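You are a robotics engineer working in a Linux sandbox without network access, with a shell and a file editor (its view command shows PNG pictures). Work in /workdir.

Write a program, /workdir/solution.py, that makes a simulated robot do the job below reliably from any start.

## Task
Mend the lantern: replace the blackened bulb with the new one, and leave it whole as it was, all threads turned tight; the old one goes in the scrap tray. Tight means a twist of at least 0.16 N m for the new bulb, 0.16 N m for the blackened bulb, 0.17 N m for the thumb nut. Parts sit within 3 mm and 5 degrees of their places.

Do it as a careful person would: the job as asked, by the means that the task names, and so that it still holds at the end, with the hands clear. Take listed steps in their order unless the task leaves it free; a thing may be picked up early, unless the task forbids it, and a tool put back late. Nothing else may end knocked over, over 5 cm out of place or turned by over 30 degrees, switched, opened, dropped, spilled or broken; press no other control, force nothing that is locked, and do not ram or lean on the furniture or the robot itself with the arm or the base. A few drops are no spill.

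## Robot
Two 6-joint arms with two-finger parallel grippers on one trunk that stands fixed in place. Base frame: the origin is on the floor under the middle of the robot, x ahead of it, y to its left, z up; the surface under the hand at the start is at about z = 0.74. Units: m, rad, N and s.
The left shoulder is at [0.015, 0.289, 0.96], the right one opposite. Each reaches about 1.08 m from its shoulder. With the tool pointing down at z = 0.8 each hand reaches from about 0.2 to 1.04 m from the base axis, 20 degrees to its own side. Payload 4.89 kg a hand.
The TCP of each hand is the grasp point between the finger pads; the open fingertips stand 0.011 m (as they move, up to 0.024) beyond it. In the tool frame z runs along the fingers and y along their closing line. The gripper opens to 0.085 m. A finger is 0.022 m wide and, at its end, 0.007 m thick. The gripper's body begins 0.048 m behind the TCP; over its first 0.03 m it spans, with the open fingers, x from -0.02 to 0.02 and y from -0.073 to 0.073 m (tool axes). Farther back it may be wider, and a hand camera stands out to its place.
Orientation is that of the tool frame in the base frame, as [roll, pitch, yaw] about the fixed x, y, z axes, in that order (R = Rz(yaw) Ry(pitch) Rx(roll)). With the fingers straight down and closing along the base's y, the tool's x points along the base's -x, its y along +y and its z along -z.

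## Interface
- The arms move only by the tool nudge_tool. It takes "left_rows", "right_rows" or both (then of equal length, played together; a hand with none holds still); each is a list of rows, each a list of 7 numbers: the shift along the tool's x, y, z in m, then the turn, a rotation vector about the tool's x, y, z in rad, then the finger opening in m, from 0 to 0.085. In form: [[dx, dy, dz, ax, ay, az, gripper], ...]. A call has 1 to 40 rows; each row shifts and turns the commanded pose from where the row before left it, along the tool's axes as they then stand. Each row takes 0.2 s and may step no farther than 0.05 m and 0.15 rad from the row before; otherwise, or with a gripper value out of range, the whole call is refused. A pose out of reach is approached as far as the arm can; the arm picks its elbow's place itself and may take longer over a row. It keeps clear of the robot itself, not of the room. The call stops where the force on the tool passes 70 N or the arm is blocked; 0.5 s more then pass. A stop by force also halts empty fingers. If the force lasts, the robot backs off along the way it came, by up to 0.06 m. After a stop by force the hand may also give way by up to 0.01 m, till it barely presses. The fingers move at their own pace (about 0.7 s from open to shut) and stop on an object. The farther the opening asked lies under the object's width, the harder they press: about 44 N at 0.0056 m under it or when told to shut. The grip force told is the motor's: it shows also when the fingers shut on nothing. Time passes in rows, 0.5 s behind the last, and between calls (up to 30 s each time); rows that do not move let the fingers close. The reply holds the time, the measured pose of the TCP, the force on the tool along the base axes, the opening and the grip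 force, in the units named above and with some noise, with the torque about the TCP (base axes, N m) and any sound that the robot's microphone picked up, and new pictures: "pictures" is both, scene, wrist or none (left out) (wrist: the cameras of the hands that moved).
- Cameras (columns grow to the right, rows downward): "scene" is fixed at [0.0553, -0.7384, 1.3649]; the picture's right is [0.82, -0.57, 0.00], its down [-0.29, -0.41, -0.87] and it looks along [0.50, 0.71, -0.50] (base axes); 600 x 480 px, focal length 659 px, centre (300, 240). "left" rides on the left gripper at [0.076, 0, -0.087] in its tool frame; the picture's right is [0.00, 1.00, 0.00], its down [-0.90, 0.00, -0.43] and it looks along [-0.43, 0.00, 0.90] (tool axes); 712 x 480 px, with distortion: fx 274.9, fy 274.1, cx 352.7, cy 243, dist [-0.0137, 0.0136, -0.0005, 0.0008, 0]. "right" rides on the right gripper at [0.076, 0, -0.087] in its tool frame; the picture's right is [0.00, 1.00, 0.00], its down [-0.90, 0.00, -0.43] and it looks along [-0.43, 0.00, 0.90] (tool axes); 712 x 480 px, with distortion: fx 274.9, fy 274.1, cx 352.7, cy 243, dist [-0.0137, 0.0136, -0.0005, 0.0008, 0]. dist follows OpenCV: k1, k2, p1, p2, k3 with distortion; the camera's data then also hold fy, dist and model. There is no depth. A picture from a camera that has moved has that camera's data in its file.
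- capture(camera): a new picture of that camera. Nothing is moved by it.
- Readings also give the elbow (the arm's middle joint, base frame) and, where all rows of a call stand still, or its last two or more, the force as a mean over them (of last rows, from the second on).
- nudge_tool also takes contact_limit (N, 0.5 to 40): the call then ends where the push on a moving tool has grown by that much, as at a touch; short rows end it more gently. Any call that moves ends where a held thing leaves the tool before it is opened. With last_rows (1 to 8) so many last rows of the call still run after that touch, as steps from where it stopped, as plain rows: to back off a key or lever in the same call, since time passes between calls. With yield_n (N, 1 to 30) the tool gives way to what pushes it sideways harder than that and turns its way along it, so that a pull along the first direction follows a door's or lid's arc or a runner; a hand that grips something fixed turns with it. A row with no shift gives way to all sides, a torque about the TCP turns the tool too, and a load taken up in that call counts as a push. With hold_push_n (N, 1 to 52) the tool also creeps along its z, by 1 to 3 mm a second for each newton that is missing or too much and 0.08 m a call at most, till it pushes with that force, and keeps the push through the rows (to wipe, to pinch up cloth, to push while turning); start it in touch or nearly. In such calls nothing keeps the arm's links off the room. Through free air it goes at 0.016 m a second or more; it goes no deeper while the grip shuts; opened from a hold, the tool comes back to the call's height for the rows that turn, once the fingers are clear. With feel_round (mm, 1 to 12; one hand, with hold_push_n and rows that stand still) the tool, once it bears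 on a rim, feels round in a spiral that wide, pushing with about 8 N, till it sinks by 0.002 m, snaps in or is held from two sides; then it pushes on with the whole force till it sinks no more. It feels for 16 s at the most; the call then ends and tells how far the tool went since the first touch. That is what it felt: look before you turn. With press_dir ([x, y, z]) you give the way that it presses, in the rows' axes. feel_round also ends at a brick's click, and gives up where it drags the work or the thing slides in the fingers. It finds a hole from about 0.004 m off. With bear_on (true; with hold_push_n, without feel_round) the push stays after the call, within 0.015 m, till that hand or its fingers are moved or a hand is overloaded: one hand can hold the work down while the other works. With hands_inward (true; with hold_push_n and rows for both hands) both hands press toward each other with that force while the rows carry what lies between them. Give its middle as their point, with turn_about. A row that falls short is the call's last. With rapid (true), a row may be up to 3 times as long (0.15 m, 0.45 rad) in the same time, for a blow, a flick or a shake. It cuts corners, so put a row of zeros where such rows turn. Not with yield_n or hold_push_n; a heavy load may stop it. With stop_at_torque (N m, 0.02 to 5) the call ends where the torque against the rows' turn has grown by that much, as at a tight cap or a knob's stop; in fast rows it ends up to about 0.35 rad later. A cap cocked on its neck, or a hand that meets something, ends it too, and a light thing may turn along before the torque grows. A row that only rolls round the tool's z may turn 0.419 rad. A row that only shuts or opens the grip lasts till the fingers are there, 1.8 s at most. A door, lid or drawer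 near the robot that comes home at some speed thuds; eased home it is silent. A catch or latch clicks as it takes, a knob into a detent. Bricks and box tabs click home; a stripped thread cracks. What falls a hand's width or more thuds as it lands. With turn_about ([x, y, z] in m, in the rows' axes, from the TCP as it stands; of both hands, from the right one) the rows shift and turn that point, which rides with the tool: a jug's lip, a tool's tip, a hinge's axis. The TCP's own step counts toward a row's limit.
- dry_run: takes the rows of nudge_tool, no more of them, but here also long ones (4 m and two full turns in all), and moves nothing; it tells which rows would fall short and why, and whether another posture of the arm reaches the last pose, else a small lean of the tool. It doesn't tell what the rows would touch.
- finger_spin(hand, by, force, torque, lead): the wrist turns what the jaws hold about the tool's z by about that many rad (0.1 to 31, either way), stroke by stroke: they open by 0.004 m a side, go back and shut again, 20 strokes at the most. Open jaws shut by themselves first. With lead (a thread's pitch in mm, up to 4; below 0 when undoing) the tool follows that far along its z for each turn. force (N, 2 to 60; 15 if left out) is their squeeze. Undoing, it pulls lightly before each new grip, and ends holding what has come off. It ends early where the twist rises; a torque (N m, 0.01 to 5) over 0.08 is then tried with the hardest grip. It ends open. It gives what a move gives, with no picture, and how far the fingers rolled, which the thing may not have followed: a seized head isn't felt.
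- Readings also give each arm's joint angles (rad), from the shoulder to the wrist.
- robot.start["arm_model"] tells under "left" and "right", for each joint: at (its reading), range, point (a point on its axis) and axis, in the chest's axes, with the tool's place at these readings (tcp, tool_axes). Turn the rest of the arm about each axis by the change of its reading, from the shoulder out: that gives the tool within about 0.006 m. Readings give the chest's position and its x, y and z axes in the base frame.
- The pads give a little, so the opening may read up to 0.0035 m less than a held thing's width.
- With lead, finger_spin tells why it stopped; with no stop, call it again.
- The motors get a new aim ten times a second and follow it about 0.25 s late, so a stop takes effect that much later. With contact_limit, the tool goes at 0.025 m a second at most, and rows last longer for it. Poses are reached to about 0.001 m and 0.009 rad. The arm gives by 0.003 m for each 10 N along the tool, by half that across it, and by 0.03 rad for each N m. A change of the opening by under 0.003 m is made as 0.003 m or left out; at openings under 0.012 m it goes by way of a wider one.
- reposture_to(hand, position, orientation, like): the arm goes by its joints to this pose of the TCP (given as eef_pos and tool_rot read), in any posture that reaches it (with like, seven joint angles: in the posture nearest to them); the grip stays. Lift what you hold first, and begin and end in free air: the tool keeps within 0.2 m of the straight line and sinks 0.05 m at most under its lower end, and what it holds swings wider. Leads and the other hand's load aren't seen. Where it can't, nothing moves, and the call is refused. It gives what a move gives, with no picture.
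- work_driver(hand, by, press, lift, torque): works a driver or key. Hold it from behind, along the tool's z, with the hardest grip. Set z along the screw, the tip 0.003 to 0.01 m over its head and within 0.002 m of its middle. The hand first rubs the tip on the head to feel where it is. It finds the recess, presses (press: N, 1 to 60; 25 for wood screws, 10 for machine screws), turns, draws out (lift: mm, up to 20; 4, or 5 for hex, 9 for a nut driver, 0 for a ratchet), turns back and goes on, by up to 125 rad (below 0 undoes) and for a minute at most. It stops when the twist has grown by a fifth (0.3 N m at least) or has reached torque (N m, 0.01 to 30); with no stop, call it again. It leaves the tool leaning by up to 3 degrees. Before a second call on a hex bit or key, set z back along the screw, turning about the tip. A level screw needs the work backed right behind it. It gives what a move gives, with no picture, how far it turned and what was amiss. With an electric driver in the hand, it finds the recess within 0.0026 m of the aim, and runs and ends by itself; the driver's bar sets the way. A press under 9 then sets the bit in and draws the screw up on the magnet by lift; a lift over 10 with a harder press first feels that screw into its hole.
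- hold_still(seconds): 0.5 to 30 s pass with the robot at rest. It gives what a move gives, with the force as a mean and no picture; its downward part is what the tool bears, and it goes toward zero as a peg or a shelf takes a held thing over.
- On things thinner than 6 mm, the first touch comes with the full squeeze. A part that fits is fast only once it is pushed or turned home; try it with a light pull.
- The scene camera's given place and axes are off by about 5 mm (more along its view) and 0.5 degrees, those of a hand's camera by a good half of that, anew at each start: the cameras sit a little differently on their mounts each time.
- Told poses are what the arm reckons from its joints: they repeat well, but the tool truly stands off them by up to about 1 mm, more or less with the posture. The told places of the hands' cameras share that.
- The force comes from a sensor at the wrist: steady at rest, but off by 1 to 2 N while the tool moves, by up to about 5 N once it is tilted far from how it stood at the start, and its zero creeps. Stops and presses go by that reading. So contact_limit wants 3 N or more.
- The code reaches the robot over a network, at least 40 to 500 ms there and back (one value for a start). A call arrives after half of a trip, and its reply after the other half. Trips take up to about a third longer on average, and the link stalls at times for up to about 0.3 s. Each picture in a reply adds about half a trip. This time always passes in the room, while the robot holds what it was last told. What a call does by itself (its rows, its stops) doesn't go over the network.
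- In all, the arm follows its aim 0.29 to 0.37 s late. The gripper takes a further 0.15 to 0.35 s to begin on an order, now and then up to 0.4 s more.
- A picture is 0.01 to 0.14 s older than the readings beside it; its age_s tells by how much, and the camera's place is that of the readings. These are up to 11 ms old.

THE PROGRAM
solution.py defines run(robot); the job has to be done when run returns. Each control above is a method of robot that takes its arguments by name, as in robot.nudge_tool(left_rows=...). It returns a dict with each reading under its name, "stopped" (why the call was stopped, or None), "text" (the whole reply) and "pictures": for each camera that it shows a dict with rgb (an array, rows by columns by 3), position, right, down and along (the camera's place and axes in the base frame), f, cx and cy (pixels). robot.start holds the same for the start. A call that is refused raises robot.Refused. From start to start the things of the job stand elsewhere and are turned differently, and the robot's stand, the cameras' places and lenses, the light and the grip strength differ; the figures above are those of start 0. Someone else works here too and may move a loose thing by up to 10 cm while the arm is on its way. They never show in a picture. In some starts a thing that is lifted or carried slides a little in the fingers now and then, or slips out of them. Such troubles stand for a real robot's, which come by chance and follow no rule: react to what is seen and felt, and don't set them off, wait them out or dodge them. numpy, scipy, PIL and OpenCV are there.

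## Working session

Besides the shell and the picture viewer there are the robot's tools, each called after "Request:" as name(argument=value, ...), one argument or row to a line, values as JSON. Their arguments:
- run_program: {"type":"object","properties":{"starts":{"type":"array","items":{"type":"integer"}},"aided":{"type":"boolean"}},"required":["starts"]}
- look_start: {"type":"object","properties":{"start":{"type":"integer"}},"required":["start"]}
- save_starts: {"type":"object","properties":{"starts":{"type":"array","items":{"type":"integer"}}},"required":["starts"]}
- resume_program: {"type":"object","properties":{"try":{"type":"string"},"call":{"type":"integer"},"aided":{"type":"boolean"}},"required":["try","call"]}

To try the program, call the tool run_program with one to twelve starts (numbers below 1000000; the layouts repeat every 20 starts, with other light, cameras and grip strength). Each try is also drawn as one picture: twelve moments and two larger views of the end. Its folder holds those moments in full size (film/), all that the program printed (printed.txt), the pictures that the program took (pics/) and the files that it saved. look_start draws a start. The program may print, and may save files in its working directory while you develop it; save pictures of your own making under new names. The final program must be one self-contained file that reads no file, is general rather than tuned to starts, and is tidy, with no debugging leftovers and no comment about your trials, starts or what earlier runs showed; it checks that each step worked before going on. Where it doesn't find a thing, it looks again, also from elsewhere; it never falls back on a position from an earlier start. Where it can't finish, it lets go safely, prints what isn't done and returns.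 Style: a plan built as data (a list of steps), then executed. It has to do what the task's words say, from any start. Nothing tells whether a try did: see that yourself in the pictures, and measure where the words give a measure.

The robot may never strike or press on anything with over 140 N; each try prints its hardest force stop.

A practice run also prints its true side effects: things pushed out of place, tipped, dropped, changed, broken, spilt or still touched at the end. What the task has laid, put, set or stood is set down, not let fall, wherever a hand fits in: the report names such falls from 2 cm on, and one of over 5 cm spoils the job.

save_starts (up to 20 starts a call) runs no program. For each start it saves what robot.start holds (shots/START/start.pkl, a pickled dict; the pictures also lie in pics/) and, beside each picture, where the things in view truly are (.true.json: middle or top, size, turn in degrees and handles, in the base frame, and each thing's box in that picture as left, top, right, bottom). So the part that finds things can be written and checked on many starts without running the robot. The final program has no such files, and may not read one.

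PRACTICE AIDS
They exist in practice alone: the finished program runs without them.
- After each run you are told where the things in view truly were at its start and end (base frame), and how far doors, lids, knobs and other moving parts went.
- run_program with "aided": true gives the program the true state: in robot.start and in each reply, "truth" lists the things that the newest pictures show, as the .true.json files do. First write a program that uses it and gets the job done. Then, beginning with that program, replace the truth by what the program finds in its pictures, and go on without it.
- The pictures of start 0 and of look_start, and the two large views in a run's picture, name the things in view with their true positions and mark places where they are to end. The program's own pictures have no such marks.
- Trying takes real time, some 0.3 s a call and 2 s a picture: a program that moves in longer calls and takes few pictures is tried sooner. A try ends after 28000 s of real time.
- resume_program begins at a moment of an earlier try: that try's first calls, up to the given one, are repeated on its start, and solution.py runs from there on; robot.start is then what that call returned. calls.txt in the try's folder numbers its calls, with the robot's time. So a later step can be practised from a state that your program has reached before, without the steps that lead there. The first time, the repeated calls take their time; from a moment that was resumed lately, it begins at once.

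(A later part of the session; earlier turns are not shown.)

```bash
cd /workdir; cat src/f_job.py
```

```text
# ---------------------------------------------------------------- the job

CAMERA_OUT = 0.076
LOOKOUTS = [(-0.12, 0.0), (-0.05, 0.16), (-0.05, -0.16), (-0.2, 0.16), (-0.2, -0.16), (0.06, 0.08), (0.06, -0.08),
            (-0.05, 0.32), (-0.05, -0.32)]
ALL_ROUND = [(0.0, 0.0, 0.0), (0.0, 0.15, 0.0), (-0.15, 0.0, 0.0), (0.0, -0.15, 0.0)]


class Job(Layout):
    """The robot at work: its looking, its handling, and the steps of the plan."""

    def __init__(self, robot):
        self.hands = {side: Hand(robot, side) for side in ("left", "right")}
        super().__init__(sum(hand.position for hand in self.hands.values()) / 2)
        self.hand, self.held = self.hands["left"], None

    # Looking.

    def use_hand_for(self, place):
        """Choose the arm for a place, and move the other out of its way."""
        side, other, away = ("left", "right", -0.65) if place[1] > 0.015 else ("right", "left", 0.65)
        self.hands[other].move(np.array([0.45, place[1] + away, 1.12]), 0.0)
        self.hand, self.pivot = self.hands[side], self.hands[side].pivot

    def look_down_on(self, place, z=0.96, yaw=0.0):
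        """A picture with the camera straight over a place, as far as the arm's reach and the leaflet allow."""
        position = at(place, z) + CAMERA_OUT * heading(yaw)
        position[0] = min(position[0], self.centre[0] + 0.11)
        position -= at(position - self.pivot, 0) * self.overreach(position) / apart(position, self.pivot)
        self.hand.travel(position, yaw, min(z, CLEAR), None if self.held else WIDE_OPEN)
        return self.hand.look()

    def survey(self):
        """A picture of the whole work place."""
        self.hand.travel(at(self.centre, 1.08) - [0.1, 0, 0], 0.0, CLEAR, WIDE_OPEN)
        return self.hand.look()

    def plan_spot(self, part):
        """Survey the bench afresh and choose a spot for a part; a nut has to leave one for the cage."""
        view = self.survey()
        self.bench = BenchMap(view, self.centre)
        if self.new_bulb.place is None:
            globe = find_part(view, NEW_BULB, self.centre, 0.3, [at(self.centre, SOCKET_TOP)])
            self.new_bulb.place = None if globe is None else at(globe, BENCH)
            note("new bulb", globe)  #dev
        if part.shape is NUT:
            self.choose_spot(self.cage)
        self.choose_spot(part)

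    def search(self, find, guess):
        """Yield the places where find(view, guess) sees a thing from above: near a guess, then all round."""
        z, short = CLEAR if self.held else 0.98, [0.035, 0, 0]
        for spot in [guess] + [self.centre + [*offset, 0] for offset in LOOKOUTS]:
            found = find(self.look_down_on(spot - short, z), spot)
            if found is not None and apart(found, spot) > 0.02:
                found = find(self.look_down_on(found - short, z), found)
            if found is not None:
                yield found

    def locate_tray(self):
        guess = self.centre + [0, -0.17, 0] if self.tray is None else self.tray
        self.tray = next(self.search(lambda view, near: find_tray(view, near, 0.13), guess), None)
        if self.tray is None:
            raise Trouble("the tray is nowhere to be seen")
        return self.tray

    def find_pose(self, part):
        """Search for a part, and see from all sides how it lies."""
        avoid = [other.place + other.shape.waist * UP for other in self.others(part) if other.shape is part.shape]
        avoid.append(at(self.centre, SOCKET_TOP))
        guess = self.centre if part.place is None else part.place
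        for waist in self.search(lambda view, near: find_part(view, part.shape, near, 0.13, avoid), guess):
            pose = read_pose([self.look_down_on(waist + offset) for offset in ALL_ROUND], part.shape, waist)
            if pose is not None:
                part.place = at(pose.waist, pose.floor)
                return pose
            avoid.append(waist)
        raise Trouble(f"the {part.name} is nowhere to be seen")

    def still_stands(self, part):
        """Whether a part stands upright where it was left; its place is set right by the look."""
        view, found = self.look_down_on(part.place), None
        if part is self.cage:
            holes = find_ear_holes(view, part.place, BENCH + EAR_THICKNESS / 2, 0.02)
            if holes is not None:
                found, part.yaw = sum(holes) / 2, part.yaw + wrap(across(*holes) - part.yaw, math.pi)
                part.yaw = part.yaw if abs(part.yaw) < MOST_YAW else wrap(part.yaw, math.pi)
        elif part is self.new_bulb:
            found = fit_globe(view, "white", part.place + GLOBE_OVER_FOOT * UP)
        else:
            top = find_nut(view, part.place + NUT_HEIGHT * UP)
            found = None if top is None or read_lean(view, top, BENCH).tilt else top
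        note("stands", part.name, None if found is None else (found - part.place) * 1000)  #dev
        if found is None or apart(found, part.place) > 0.005:
            return False
        part.place = at(found, BENCH)
        return True

    def nut_is_on(self, stud):
        view = self.look_down_on(stud.axis)
        return bool(find_discs(view, "brass", NUT_RADIUS, at(stud.axis, NUT_TOP + stud.run), 0.003, least=0.3))

    def socket_is_bare(self):
        """Whether the socket shows as a white ring round a dark hole."""
        view = self.look_down_on(self.centre)
        points = grid(at(self.centre, SOCKET_TOP), 0.02, 0.001)
        light, out = view.sample(view.mix("light"), points), np.linalg.norm(points - points[20, 20], axis=-1)
        core, ring = np.median(light[out < 0.008]), np.median(light[(out > 0.014) & (out < 0.0175)])
        note("socket", core, ring)  #dev
        return ring > 2.2 * core

    def find_knob_near(self, guess):
        """The top of the cage's knob, from two pictures, or None."""
        views = [self.look_down_on(guess + [0, aside, 0]) for aside in (-0.03, 0.03)]
        points = [find_knob(view, guess, 0.03) for view in views]
        if points[0] is None or points[1] is None:
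            return None
        knob = triangulate(views, points)
        note("knob", (knob - guess) * 1000)  #dev
        return knob if -0.015 < knob[2] - guess[2] < 0.04 else None

    def cage_is_seated(self):
        knob = self.find_knob_near(at(self.centre, KNOB_TOP))
        return knob is not None and apart(knob, self.centre) < 0.003 and knob[2] < KNOB_TOP + 0.006

    def held_nut(self):
        """Where the held nut's top is, in the tool's axes."""
        hand = self.hand
        top = find_bore(hand.look(), hand.position - NUT_GRIP * UP)
        if top is None:
            raise Trouble("the nut does not sit right in the fingers")
        note("held nut", (top - hand.position) @ hand.axes * 1000)  #dev
        return (top - hand.position) @ hand.axes

    def held_cage(self):
        """The middle of the held cage's foot from the TCP, and its turn against the hand's.

        Where the cage has slid along the fingers, the apparent spacing of its ears tells by how much.
        """
        hand = self.hand
        view = hand.look()
        holes = find_ear_holes(view, hand.position, hand.position[2] - self.cage.reach + EAR_THICKNESS / 2, 0.03)
        if holes is None:
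            raise Trouble("the cage does not hang right in the fingers")
        scale = 2 * EAR_REACH / apart(*holes)
        middle = view.eye + (sum(holes) / 2 - view.eye) * (scale if abs(scale - 1) > 0.008 else 1)
        offset, turn = middle - EAR_THICKNESS / 2 * UP - hand.position, wrap(across(*holes) - hand.yaw, math.pi)
        note("held cage", offset @ hand.axes * 1000, math.degrees(turn), apart(*holes))  #dev
        return offset, turn

    def held_bulb(self):
        """The middle of the held globe from the TCP."""
        hand = self.hand
        offset = trace_held_globe(hand.look(), hand.position - GLOBE_GRIP * UP) - hand.position
        note("held bulb", offset @ hand.axes * 1000)  #dev
        return offset

    # Handling.

    def reach(self, part, position, yaw, opening, pitch=0.0):
        """Bring the open hand down to a pose at a part, stopping at a touch."""
        hand, lean = self.hand, pitched(yaw, pitch)
        part.stands = False
        if apart(hand.position, position) < 0.01 and abs(hand.yaw - yaw) < 0.05:
            hand.move(at(position, hand.position[2]), yaw, lean, opening)
        else:
            hand.travel(at(position, max(CLEAR, position[2] + 0.03)), yaw, CLEAR, opening, lean)
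        if not hand.lower(position, 6, position[2] + 0.002):
            part.blocked += (yaw,)
            raise Trouble(f"the hand met something at the {part.name}")

    def take(self, part, position, yaw):
        """Take a standing part by its top."""
        self.reach(part, position, yaw, part.opening)
        self.hand.settle(position, yaw)
        self.hand.grip(SHUT)
        if abs(self.hand.width - part.width) > 0.004:
            raise Trouble(f"the jaws did not close on the {part.name}")
        self.held, part.blocked = part, ()

    def take_as_it_lies(self, part, grip):
        self.reach(part, grip.position, grip.yaw, grip.opening, grip.pitch)
        self.hand.grip(SHUT)
        if not self.hand.holds:
            raise Trouble(f"the jaws did not close on the {part.name}")
        self.held, part.blocked = part, ()
        self.lift()

    def take_off(self, part, thread):
        """Unscrew a part and lift it off its thread."""
        thread.rise = thread.run if thread.rise is None else thread.rise
        self.reach(part, thread.axis, thread.start(-1), thread.opening)
        unscrew(self.hand, thread)
        self.held = part
        self.lift()

    def lift(self):
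        """Raise the held part gently till it is free."""
        if self.hand.move(self.hand.position + 0.03 * UP, lean=self.hand.lean, touch=12):
            raise Trouble(f"the {self.held.name} sticks")

    def carry(self, position, yaw, pitch=0.0):
        """Carry the held part to a pose, no higher than it has to go."""
        hand, part = self.hand, self.held
        past_lantern = min(apart(point, self.centre) for point in np.linspace(hand.position, position, 20)) < 0.058
        hand.travel(position, yaw, max(part.over, CLEAR * past_lantern), lean=pitched(yaw, pitch))
        if not hand.holds:
            raise Dropped(f"the {part.name} is not in the hand")

    def put_down(self, pitch=0.0):
        """Lower the held part onto its spot till it bears, and let go."""
        hand, part = self.hand, self.held
        if part.spot is None and part is self.old_bulb:
            part.spot = self.locate_tray()
        elif part.spot is None:
            self.choose_spot(part)
        self.carry(part.spot + (part.reach + 0.035) * UP, part.yaw, pitch)
        hand.lower(part.spot + 0.005 * UP, 4)
        if hand.position[2] > part.spot[2] + part.reach + 0.012:
            self.bench.reserve(part.spot, 0.03)
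            part.spot = None
            raise Trouble(f"something is in the way of the {part.name}")
        part.place, part.stands = part.spot, True
        self.let_go()

    def let_go(self):
        """Open the fingers and draw them up."""
        hand = self.hand
        hand.grip(min(WIDE_OPEN, hand.width + 0.018))
        self.held = None
        hand.move(hand.position + 0.05 * UP, lean=hand.lean)

    def stand_up(self, part, pose):
        """Carry a part that has fallen to an open spot, and raise its top as far as the hand can."""
        if part is self.cage and pose.tilt < 1:
            knob = self.find_knob_near(pose.waist + rings_of(CAGE, pose.tilt, pose.heading)[-1].mean(0))
            if knob is None:
                raise Trouble("the cage's knob does not show")
            self.take(part, knob + KNOB_GRIP * UP, 0.0)
            self.lift()
            self.choose_open_spot(part, 0.0, part.opening)
            self.put_down()
        else:
            grip = self.choose_grip(part, pose, to_turn=True)
            self.take_as_it_lies(part, grip)
            self.choose_open_spot(part, grip.pitch + grip.turn, grip.opening)
            self.put_down(grip.pitch + grip.turn)
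        part.stands = False

    def locate(self, part):
        """See that a part stands upright on the bench; where it does not, find it and stand it up."""
        for _ in range(8):
            if part.stands and self.still_stands(part):
                return
            pose = self.find_pose(part)
            part.stands = not pose.tilt and (pose.free or part is self.new_bulb)
            if not part.stands:
                self.stand_up(part, pose)
        raise Trouble(f"the {part.name} will not stand")

    def screw_in(self, part, thread):
        """Tighten a part; one that jams is taken off again for a new try."""
        if self.hand.position[2] > thread.axis[2] + 2 * thread.run:
            self.reach(part, thread.axis + thread.rise * UP, thread.start(1), thread.opening)
        self.held, part.place = None, thread.axis - part.reach * UP
        try:
            screw_home(self.hand, thread)
        except Jammed:
            self.take_off(part, thread)
            raise

    # Getting clear after a trouble.

    def set_aside(self):
        """Put down what is still in the hand and free to go; note where anything else was let go."""
        hand, part = self.hand, self.held
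        hand.rest()
        if part is not None:
            part.place = at(hand.position, BENCH)
            if hand.holds:
                self.lift()
                self.put_down()
                part.stands = False

    def back_off(self):
        """Lower whatever is still held till it bears, open the fingers, and draw the hand clear."""
        hand = self.hand
        if self.held is not None and hand.holds:
            hand.lower(at(hand.position, BENCH), 4)
        self.held = None
        hand.grip(min(WIDE_OPEN, max(hand.opening, hand.width + 0.009)))
        hand.move(hand.position + 0.03 * UP, lean=hand.lean, touch=15)
        hand.move(at(hand.position, max(CLEAR, hand.position[2])), lean=hand.lean)

    # The steps.

    def find_lantern(self):
        """Look for the lantern from high up, and choose the arm for it."""
        between = self.centre
        self.use_hand_for(between)
        for ahead, aside in ((0.5, 0.0), (0.5, 0.15), (0.5, -0.15), (0.62, 0.0), (0.38, 0.0)):
            self.hand.move(np.array([ahead, between[1] + aside, 1.08]), 0.0)
            self.hand.camera.bench_colour = None
            nuts = find_lantern(self.hand.look(), self.hand.position + [0.1, 0, 0], 0.3)
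            if nuts:
                self.centre = at((nuts[0] + nuts[1]) / 2, BENCH)
                self.use_hand_for(self.centre)
                return
        raise Trouble("the lantern is nowhere to be seen")

    def measure_lantern(self):
        """Look at the nuts and the knob from all sides; that places them and sets the camera right."""
        hand, sightings = self.hand, []
        hand.camera.bench_colour = None
        self.survey()
        view = self.look_down_on(self.centre)
        nuts = find_lantern(view, self.centre, 0.1)
        if not nuts:
            self.find_lantern()
            raise Trouble("the lantern is not where it seemed to be")
        points = {0: nuts[0], 1: nuts[1], "knob": at((nuts[0] + nuts[1]) / 2, KNOB_TOP)}
        turn = across(*nuts)

        def sight(view, *names):
            for name in names:
                point = (find_knob if name == "knob" else find_nut)(view, points[name])
                if point is not None:
                    sightings.append((view, name, view.project(point)))

        sight(view, 0, 1, "knob")
        hand.move(at(points["knob"], CLEAR), 0.0)
        sight(hand.look(), 0, 1)
        for index, yaw in ((0, turn - math.pi / 2), (1, turn + math.pi / 2)):
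            sight(self.look_down_on(points["knob"] - 0.02 * heading(yaw), 0.95, yaw), 0, 1, "knob")
            for z, swing in ((0.85, -0.55), (0.82, 0.55)):
                hand.travel(at(points[index], z), yaw + swing, CLEAR if z > 0.83 else z, opening=0.045)
                sight(hand.look(), index)
        points, misfit = calibrate(hand.camera, sightings, points)
        note("calibrated", len(sightings), misfit, points, hand.camera.error)  #dev
        if len(sightings) < 10 or misfit > 1.0:
            raise Trouble("the pictures of the lantern do not agree")
        self.place_lantern(*points.values())

    def take_nut_off(self, index):
        """Unscrew a nut and stand it on the bench."""
        nut, stud = self.nuts[index], self.studs[index]
        if stud.rise is not None or self.nut_is_on(stud):
            self.plan_spot(nut)
            self.take_off(nut, stud)
            self.put_down()
        self.locate(nut)

    def take_cage_off(self):
        """Lift the cage off the lantern, if it is on it, and stand it on the bench."""
        seated = at(self.centre, KNOB_TOP)
        knob = None if self.cage.stands else self.find_knob_near(seated)
        if knob is not None:
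            self.plan_spot(self.cage)
            knob = knob if np.linalg.norm(knob - seated) > 0.004 else seated
            self.take(self.cage, knob + KNOB_GRIP * UP, self.turn)
            self.lift()
            self.put_down()
        self.locate(self.cage)

    def scrap_old_bulb(self):
        """Unscrew the blackened bulb, or pick it up where it fell, and set it down in the tray."""
        bulb = self.old_bulb
        bulb.spot = None
        self.locate_tray()
        if self.socket.rise is not None or not self.socket_is_bare():
            self.take_off(bulb, self.socket)
        else:
            pose = self.find_pose(bulb)
            grip = self.choose_grip(bulb, pose, to_turn=False)
            self.take_as_it_lies(bulb, grip)
            bulb.spot = self.locate_tray() + 0.015 * math.sin(pose.tilt) * heading(pose.heading - grip.yaw)
        self.put_down()
        view = self.look_down_on(bulb.place - [0.02, 0, 0])
        tray = find_tray(view, bulb.place, 0.12)
        if tray is None or not find_discs(view, "dark", GLOBE_RADIUS, tray + 0.04 * UP, 0.03, least=0.6):
            raise Trouble("the blackened bulb is not in the tray")

    def put_bulb_in(self):
        """Fetch the new bulb and screw it tight into the socket."""
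        hand, bulb, socket = self.hand, self.new_bulb, self.socket
        if socket.rise is None and not self.socket_is_bare():
            socket.rise = socket.run
        if socket.rise is None:
            self.plan_spot(bulb)
            self.locate(bulb)
            expected, yaw = bulb.place + GLOBE_OVER_FOOT * UP, self.free_yaw(bulb, bulb.place)
            self.reach(bulb, expected + 0.06 * UP, yaw, bulb.opening)
            globe = fit_globe(hand.look(), "white", expected + 0.002 * UP)
            note("globe", None if globe is None else (globe - expected) * 1000)  #dev
            if globe is None or np.linalg.norm(globe - expected) > 0.012:
                raise Trouble("the new bulb is not where it was")
            self.take(bulb, globe + GLOBE_GRIP * UP, yaw)
            self.lift()
            self.carry(socket.axis + 0.035 * UP, socket.start(1))
            start_thread(hand, socket, at(self.centre, GLOBE_IN_SOCKET) - self.held_bulb())
        self.screw_in(bulb, socket)
        if self.socket_is_bare():
            raise Trouble("the new bulb does not show in the socket")

    def put_cage_on(self):
        """Lower the cage over the bulb and the two studs."""
        hand, cage = self.hand, self.cage
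        seat = at(self.centre, CAGE_SEAT)
        if cage.stands or not self.cage_is_seated():
            self.take_cage_off()
            cage.spot = cage.place
            self.take(cage, cage.place + cage.reach * UP, cage.yaw)
            self.carry(at(self.centre, cage.over), self.turn)
            for height in (0.07, 0.03, 0.024):
                offset, turn = self.held_cage()
                hand.settle(seat - offset + height * UP, self.turn - turn)
            if not hand.insert(seat - offset - 0.004 * UP, seat[2] - offset[2] + 0.003):
                raise Trouble("the cage does not go down over the studs")
            self.let_go()
            if not self.cage_is_seated():
                raise Trouble("the cage does not sit right")
        cage.place = seat

    def put_nut_on(self, index):
        """Fetch a nut and screw it tight onto its stud."""
        hand, nut, stud = self.hand, self.nuts[index], self.studs[index]
        if stud.rise is None and not nut.stands and self.nut_is_on(stud):
            stud.rise = stud.run
        if stud.rise is None:
            self.locate(nut)
            nut.spot, nut.yaw = nut.place, self.free_yaw(nut, nut.place)
            self.reach(nut, nut.place + (NUT_HEIGHT + 0.04) * UP, nut.yaw, nut.opening)
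            top = find_bore(hand.look(), nut.place + NUT_HEIGHT * UP)
            if top is None:
                raise Trouble("the nut is not where it was")
            self.take(nut, top + NUT_GRIP * UP, nut.yaw)
            taken = self.held_nut()
            self.carry(stud.axis + 0.028 * UP, stud.start(1))
            offset = self.held_nut()
            if np.linalg.norm(offset - taken) > 0.001:
                raise Trouble("the nut slid in the fingers")
            start_thread(hand, stud, at(stud.axis, NUT_TOP) - hand.axes @ offset)
        self.screw_in(nut, stud)
        hand.move(stud.axis + 0.03 * UP, stud.yaw)
        top = find_nut(hand.look(), at(stud.axis, NUT_TOP))
        note("nut on", None if top is None else (top - stud.axis) * 1000)  #dev
        if top is not None and apart(top, stud.axis) > 0.0015:
            self.take_off(nut, stud)
            raise Trouble("the nut stands over its seat")


@dataclass
class Step:
    what: str
    action: object
    arguments: tuple = ()
    tries: int = 8


PLAN = [
    Step("find the lantern", Job.find_lantern, tries=2),
    Step("measure the lantern", Job.measure_lantern, tries=4),
    Step("take the left nut off", Job.take_nut_off, (0,)),
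    Step("take the right nut off", Job.take_nut_off, (1,)),
    Step("take the cage off", Job.take_cage_off),
    Step("put the blackened bulb in the tray", Job.scrap_old_bulb),
    Step("screw the new bulb in", Job.put_bulb_in),
    Step("put the cage on", Job.put_cage_on),
    Step("screw the left nut on", Job.put_nut_on, (0,)),
    Step("screw the right nut on", Job.put_nut_on, (1,)),
    Step("draw the hand clear", Job.survey),
]


def succeeds(robot, what, action, *arguments):
    """Run an action; print what went wrong, if anything did."""
    try:
        action(*arguments)
    except (Trouble, robot.Refused) as trouble:
        print(f"Trying to {what}: {trouble}")
        note("TROUBLE", what, ":", trouble)  #dev
        return False
    return True


def attempt(robot, job, step):
    """Do a step, getting clear and starting it again after each trouble; True once it has worked."""
    for _ in range(step.tries):
        note("STEP", step.what)  #dev
        if succeeds(robot, step.what, step.action, job, *step.arguments):
            return True
        for _ in range(3):
            if succeeds(robot, "set aside what is held", job.set_aside):
                break
        succeeds(robot, "back off", job.back_off)
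    return False


def run(robot):
    job = Job(robot)
    for number, step in enumerate(PLAN):
        if not attempt(robot, job, step):
            print("Not done: " + "; ".join(left.what for left in PLAN[number:]))
            return
    print("The lantern is mended.")
```

```bash
cd /workdir; cat src/c_move.py src/d_thread.py; cat dev/x3.py; cat dev/t20.py
```

```text
# ---------------------------------------------------------------- moving

ROW_SHIFT, ROW_CARRY, ROW_TURN, ROW_ROLL = 0.04, 0.02, 0.14, 0.418
SHUT, WIDE_OPEN = 0.0, 0.085
FINGERS_DOWN = np.diag([-1.0, 1.0, -1.0])
FINGER_WIDTH = 0.022
# Balls that cover the gripper's body, its camera and the wrist: x, y, z in the tool's axes, and the radius.
BODY_BALLS = [(0, -0.05, -0.07, 0.025), (0, 0, -0.07, 0.025), (0, 0.05, -0.07, 0.025), (0.04, 0, -0.09, 0.025),
              (0.076, 0, -0.09, 0.028), (0, 0, -0.14, 0.05), (0, 0, -0.21, 0.06), (0, 0, -0.28, 0.06),
              (0, 0, -0.35, 0.06)]


class Dropped(Trouble):
    """What the hand held is gone."""


def attitude(yaw, lean=(0.0, 0.0, 0.0)):
    """The tool's axes with the fingers down, turned by yaw and then leant by a rotation vector."""
    return Rotation.from_rotvec(lean).as_matrix() @ Rotation.from_euler("z", yaw).as_matrix() @ FINGERS_DOWN


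def pitched(yaw, angle):
    """The lean about the fingers' closing line; above zero it raises the camera's side."""
    return angle * np.cross(UP, heading(yaw))


def finger_length(opening):
    """How far the fingertips stand beyond the TCP."""
    return 0.024 - 1.8 * opening ** 2


def hand_balls(axes, opening):
    """The middles, from the TCP, and the radii of balls that cover the hand."""
    fingers = [(x, side * (opening / 2 + out), z, radius) for side in (-1, 1) for x, out, z, radius in
               ((-0.006, 0.003, 0.014, 0.005), (0.006, 0.003, 0.014, 0.005), (0, 0.006, -0.008, 0.011),
                (0, 0.016, -0.034, 0.015))]
    balls = np.array(BODY_BALLS + fingers)
    return balls[:, :3] @ axes.T, balls[:, 3]


class Hand:
    """One arm with its gripper and camera. At yaw 0 the camera is on the robot's side of the fingers."""

    def __init__(self, robot, side):
        self.robot, self.side = robot, side
        self.reading = robot.start
        self.opening = WIDE_OPEN
        self.camera = Camera(robot.start["pictures"][side], self.position, self.axes)
        self.pivot = np.add(robot.start["chest position"], robot.start["arm_model"][side]["point"][0])

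    def read(self, name):
        return np.array(self.reading[f"{self.side}_{name}"], float)

    @property
    def position(self):
        return self.read("eef_pos")

    @property
    def axes(self):
        return Rotation.from_euler("xyz", self.read("tool_rot")).as_matrix()

    @property
    def lean(self):
        tip = np.cross(-UP, self.axes[:, 2])
        size = np.linalg.norm(tip)
        return tip * math.atan2(size, -self.axes[2, 2]) / max(size, 1e-9)

    @property
    def yaw(self):
        upright = Rotation.from_rotvec(-self.lean).as_matrix() @ self.axes
        return math.atan2(-upright[1, 0], -upright[0, 0])

    @property
    def width(self):
        return float(self.read("grip_width"))

    @property
    def holds(self):
        return self.opening == SHUT and self.width > 0.004

    @property
    def twist(self):
        """The torque that resists a clockwise turn."""
        return float(self.read("moment")[2])

    def play(self, rows, pictures="none", **options):
        """Run rows; True where a touch or a torque that was asked for ended them."""
        for first in range(0, len(rows), 40):
            part = [[float(value) for value in row] for row in rows[first:first + 40]]
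            self.reading = self.robot.nudge_tool(**{f"{self.side}_rows": part}, pictures=pictures, **options)
            self.opening = part[-1][6]
            why = self.reading["stopped"]
            if not why:
                continue
            if "left the tool" in why or "shut on nothing" in why:
                raise Dropped(why)
            if "as much as was asked" in why or "amount asked" in why or "feel_round" in options:
                return True
            raise Trouble(why)
        return False

    def rows_to(self, position, yaw, lean=(0.0, 0.0, 0.0)):
        """Rows along the straight line from the present pose, gentler ones with a thing in the hand."""
        step = ROW_CARRY if self.opening == SHUT else ROW_SHIFT
        shift, yaw_0, lean_0, axes = position - self.position, self.yaw, self.lean, self.axes
        turn = math.hypot(yaw - yaw_0, np.linalg.norm(lean - lean_0))
        count = max(1, math.ceil(np.linalg.norm(shift) / step), math.ceil(turn / ROW_TURN))
        rows = []
        for share in np.arange(1, count + 1) / count:
            ahead = attitude(yaw_0 + share * (yaw - yaw_0), lean_0 + share * (lean - lean_0))
            rows.append([*(shift @ axes / count), *Rotation.from_matrix(axes.T @ ahead).as_rotvec(), self.opening])
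            axes = ahead
        return rows

    def move(self, position, yaw=None, lean=(0.0, 0.0, 0.0), opening=None, touch=None):
        """Go to a pose; with touch (N), slowly, and True where something was met on the way."""
        self.opening = self.opening if opening is None else opening
        rows = self.rows_to(position, self.yaw if yaw is None else yaw, np.array(lean))
        met = self.play(rows, contact_limit=touch) if touch else self.play(rows)
        if not met and np.linalg.norm(self.position - position) > 0.012:
            raise Trouble("the hand did not get to where it was sent")
        return met

    def settle(self, position, yaw, lean=(0.0, 0.0, 0.0)):
        """Go to a pose in free air and take out what is left of the error."""
        for _ in range(3):
            self.move(position, yaw, lean)
            if np.linalg.norm(self.position - position) < 0.0003:
                break

    def lower(self, position, force, expected=0.0):
        """Go down till something bears; True under the expected height, over which a touch is tried twice."""
        if self.move(position, lean=self.lean, touch=force) and self.position[2] > expected:
            self.move(position, lean=self.lean, touch=force)
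        return self.position[2] <= expected

    def insert(self, position, mouth):
        """Lower the held part into a fit, feeling round where it stops on a rim; True once it is under the mouth."""
        if not self.lower(position, 5, mouth):
            note("rim", (self.position - position) * 1000)  #dev
            self.play([push_row(0, SHUT)], hold_push_n=8, feel_round=4)
        note("inserted", (self.position - position) * 1000)  #dev
        return self.position[2] <= mouth and apart(self.position, position) < 0.005

    def travel(self, position, yaw, over, opening=None, lean=(0.0, 0.0, 0.0)):
        """Go up to the height over, across, and down to a pose."""
        if self.position[2] < over - 0.005:
            self.move(at(self.position, over), lean=self.lean)
        if np.linalg.norm(self.lean) > 0.1:
            self.move(self.position)
        if position[2] < over - 0.005:
            self.move(at(position, over), yaw, opening=opening)
        self.move(position, yaw, lean, opening)

    def grip(self, opening):
        self.play([[0, 0, 0, 0, 0, 0, opening]])

    def rest(self):
        self.grip(self.opening)

    def look(self):
        self.play([push_row(0, self.opening)], pictures="wrist")
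        return View(self.reading["pictures"][self.side], self.camera, self.position, self.axes)


def roll_rows(angle, pitch, opening, fast=True):
    """Rows that turn about the tool's axis, clockwise from above, and follow a thread's pitch."""
    count = max(1, math.ceil(abs(angle) / (ROW_ROLL if fast else ROW_TURN)))
    return [[0, 0, pitch * angle / count / (2 * math.pi), 0, 0, angle / count, opening]] * count


def push_row(distance, opening):
    return [0, 0, distance, 0, 0, 0, opening]


# ---------------------------------------------------------------- threads

SEATING_TWIST, TIGHT_TWIST, ENOUGH_TWIST = 0.13, 0.28, 0.22
PULL = 0.0022


class Jammed(Trouble):
    """A part stopped turning well above its seat."""


@dataclass
class Thread:
    """A stud or the socket, and how the hand works the part on it."""
    name: str
    axis: np.ndarray    # the hand's place when it grips the seated part
    yaw: float          # the middle of the arc that the hand has room for
    arc: float
    pitch: float
    run: float          # how far the part rises before it comes free
    width: float
    opening: float
    rise: float = 0.0   # how far the part is over its seat now; None where no part is known to be on

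    def advance(self, angle):
        """How far a turn moves the part."""
        return angle * self.pitch / (2 * math.pi)

    def start(self, direction):
        """The yaw at which a stroke begins; direction 1 tightens, -1 undoes."""
        return self.yaw + direction * self.arc / 2

    def stroke(self, direction, fast):
        """The rows of one stroke; a coarse thread is always turned slowly."""
        return roll_rows(direction * self.arc, self.pitch, SHUT, fast and self.pitch < 0.002)


def grip_on(hand, thread, height, direction, then=()):
    """From open jaws: line up with the thread at the start of the arc, shut, and go on with some rows."""
    hand.play([*hand.rows_to(thread.axis + height * UP, thread.start(direction)), push_row(0, SHUT), *then])
    if abs(hand.width - thread.width) > 0.004:
        thread.rise = None
        raise Trouble(f"the jaws did not close on the {thread.name}")


def let_go_and_return(hand, thread, direction, before=()):
    """Open the jaws and roll back to the start of the arc."""
    back = hand.yaw - thread.start(direction)
    hand.play([*before, push_row(0, thread.opening), *roll_rows(back, 0, thread.opening)])


def unscrew(hand, thread):
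    """Turn a part off its thread, stroke by stroke, with a light pull after each; ends holding it."""
    stroke = thread.advance(thread.arc)
    for _ in range(math.ceil(2 * thread.run / stroke)):
        height = float(np.clip(thread.rise - 0.001, 0, thread.run - 0.002))
        grip_on(hand, thread, height, -1, then=[*thread.stroke(-1, fast=True), push_row(-PULL, SHUT)])
        thread.rise += stroke
        followed = hand.position[2] - thread.axis[2] - height - stroke > PULL / 2
        if followed and not hand.move(hand.position + 0.004 * UP, touch=5):
            note("off", thread.rise)  #dev
            thread.rise = None
            return
        let_go_and_return(hand, thread, -1, before=[push_row(PULL, SHUT)])
    raise Trouble(f"the {thread.name} does not come off")


def start_thread(hand, thread, seated):
    """Set the held part on its thread and turn it till it holds a pull; seated is the hand's place with it home."""
    hand.settle(seated + (thread.run + 0.015) * UP, thread.start(1))
    if not hand.insert(seated, seated[2] + 1.35 * thread.run):
        raise Trouble(f"the {thread.name} does not go onto its thread")
    if hand.position[2] < seated[2] + 0.35 * thread.run:
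        raise Trouble(f"the {thread.name} slides past its thread")
    for _ in range(math.ceil(3 * math.pi / thread.arc)):
        pivot = (at(thread.axis, hand.position[2]) - hand.position) @ hand.axes
        hand.play([push_row(0.001, SHUT), *thread.stroke(1, fast=False)], stop_at_torque=0.2,
                  turn_about=[float(value) for value in pivot * (np.linalg.norm(pivot) > 0.001)])
        pressed = hand.position[2]
        hand.play([push_row(-0.001 - PULL, SHUT)])
        caught = hand.position[2] - pressed < PULL / 2
        note("start_thread", pressed - thread.axis[2], hand.position[2] - pressed, caught)  #dev
        let_go_and_return(hand, thread, 1, before=[push_row(PULL, SHUT)])
        if caught:
            thread.rise = thread.run - thread.advance(thread.arc)
            return
        grip_on(hand, thread, thread.run, 1)
    raise Trouble(f"the {thread.name} does not catch its thread")


def tighten(hand, thread, zero, wanted):
    """Go on with the present stroke in small steps; return the greatest twist that was met twice running."""
    twist, met = 0.0, 0.0
    while met < wanted:
        step = float(np.clip((wanted - hand.twist + zero) / 1.5, 0.025, 0.08))
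        if hand.yaw - step < thread.start(-1):
            break
        hand.play(roll_rows(step, thread.pitch, SHUT, False))
        met, twist = max(met, min(twist, hand.twist - zero)), hand.twist - zero
        note("tighten", round(twist, 2))  #dev
    return met


def screw_home(hand, thread):
    """Turn a started part down till it is tight; ends with open jaws.

    The strokes are fast, then slow near the seat, and go step by step once the part resists.
    Where weak jaws slip first, a little less twist has to do.
    """
    wanted, seated = TIGHT_TWIST, False
    while thread.rise > -thread.run:
        zero, near = hand.twist, thread.rise < thread.advance(thread.arc + 2.5)
        grip_on(hand, thread, max(thread.rise, 0.0), 1)
        stopped = not seated and hand.play(thread.stroke(1, fast=not near),
                                           stop_at_torque=SEATING_TWIST if near else TIGHT_TWIST)
        resists = hand.twist - zero > SEATING_TWIST
        twist = tighten(hand, thread, zero, wanted) if seated or stopped else 0.0
        thread.rise -= thread.advance(thread.start(1) - hand.yaw)
        if twist >= wanted:
            hand.grip(thread.opening)
            note("tight", thread.rise, zero, hand.twist)  #dev
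            if thread.rise > 0.0015:
                raise Jammed(f"the {thread.name} jams above its seat")
            thread.rise = 0.0
            return
        if seated and twist > SEATING_TWIST:
            wanted = max(ENOUGH_TWIST, wanted - 0.015)
        seated = resists or twist > SEATING_TWIST or thread.rise < -0.0003
        let_go_and_return(hand, thread, 1)
    thread.rise = 0.0
    raise Trouble(f"the {thread.name} does not get tight")

def _job(robot, side, L, err, colour):
    robot.start['arm_model'] = {'left': {'point': [[0.06, 0.42, 0]]}, 'right': {'point': [[0.06, -0.42, 0]]}}; robot.start['chest position'] = [0, 0, 0.96]
    job = Job.__new__(Job); hand = Hand(robot, side); job.hands = {side: hand}; job.hand = hand; job.held = None
    robot._side = side
    L = at(L, BENCH); Layout.__init__(job, L); hand.camera.error = np.array(err); hand.camera.bench_colour = np.array(colour)
    job.pivot = hand.pivot
    o = Hand.__new__(Hand); o.robot = robot; o.side = 'left' if side == 'right' else 'right'; o.reading = robot.start; o.opening = 0.085
    o.move(np.array([0.45, L[1] + (0.65 if side == 'right' else -0.65), 1.12]), 0.0)
    job.place_lantern(L + [0, .062, 0], L - [0, .062, 0], L)
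    return job
def _exp(robot):
    if 'left' in robot.start['pictures']:
        job = _job(robot, 'left', (0.713, 0.1402), [-0.0038, -0.0022, 0.0038, -0.0033, 0.0015, 0.004], [188.33, 168.22, 144.4])
        P = {'c': (0.604, 0.097), 0: (0.67, 0.25), 1: (0.56, -0.05), 'o': (0.69, 0.33), 'n': (0.54, 0.17)}
    else:
        job = _job(robot, 'right', (0.6133, -0.06), [0.0034, -0.0009, -0.0005, -0.0017, 0.0048, 0.0015], [127.36, 116.22, 98.45])
        P = {'c': (0.49, 0.08), 0: (0.431, -0.082), 1: (0.47, -0.173), 'o': (0.611, 0.137), 'n': (0.467, -0.083)}
    for part, key in zip(job.parts, ('c', 0, 1, 'o', 'n')):
        part.place = at(P[key], BENCH); part.over = max(part.over, CLEAR)
    job.socket.rise = job.studs[0].rise = job.studs[1].rise = None
    job.bench = BenchMap(job.survey(), job.centre)
    for step in (Step('old', Job.scrap_old_bulb, tries=3), Step('cage', Job.locate, (job.cage,), 3), Step('nut0', Job.locate, (job.nuts[0],), 3), Step('nut1', Job.locate, (job.nuts[1],), 3), Step('new', Job.put_bulb_in, tries=3)):
        job.bench = BenchMap(job.survey(), job.centre)
        print(step.what, attempt(robot, job, step))
    job.survey()
_run = _exp
exec(open('/workdir/dev/load.py').read())
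st=pickle.load(open('shots/3/start.pkl','rb'))
def fk(side,q):
    m=st['arm_model'][side]; P=np.array(m['point']+[m['tcp']],float); A=np.array(m['axis'],float); T=np.array(m['tool_axes']).T
    for i in range(7):
        if i==2: continue
        R=Rotation.from_rotvec(A[i]*(q[i]-m['at'][i])).as_matrix()
        P[i+1:]=(P[i+1:]-P[i])@R.T+P[i]; A[i+1:]=A[i+1:]@R.T; T=R@T
    return P+[0,0,0.96],A,T
def ik(side,p,ax):
    m=st['arm_model'][side]
    def f(q):
        P,A,T=fk(side,q); return np.concatenate([P[-1]-p,0.3*(T[:,2]-ax[:,2]),[q[2],q[6]*1e-3]])
    return least_squares(f,m['at']).x
np.set_printoptions(precision=3)
for side in ('left','right'):
    m=st['arm_model'][side]; print(side,m['at'],m['axis'][1],[(round(float((np.array(p)-m['point'][0])@m['axis'][1]),3)) for p in m['point']])
for side,p,yaw in (('right',(0.651,0.153,0.816),-1.55),('left',(0.5368,-0.0114,0.7618),-1.57),('left',(0.753,0.288,0.7616),1.57),('right',(0.533,-0.128,0.79),1.57)):
    ax=attitude(yaw,pitched(yaw,math.radians(60))); q=ik(side,np.array(p),ax); P,A,T=fk(side,q); print(side,q,'\n',P[3:].tolist().__repr__()[:0],np.round(P[3:],3).tolist(),A[5])
```

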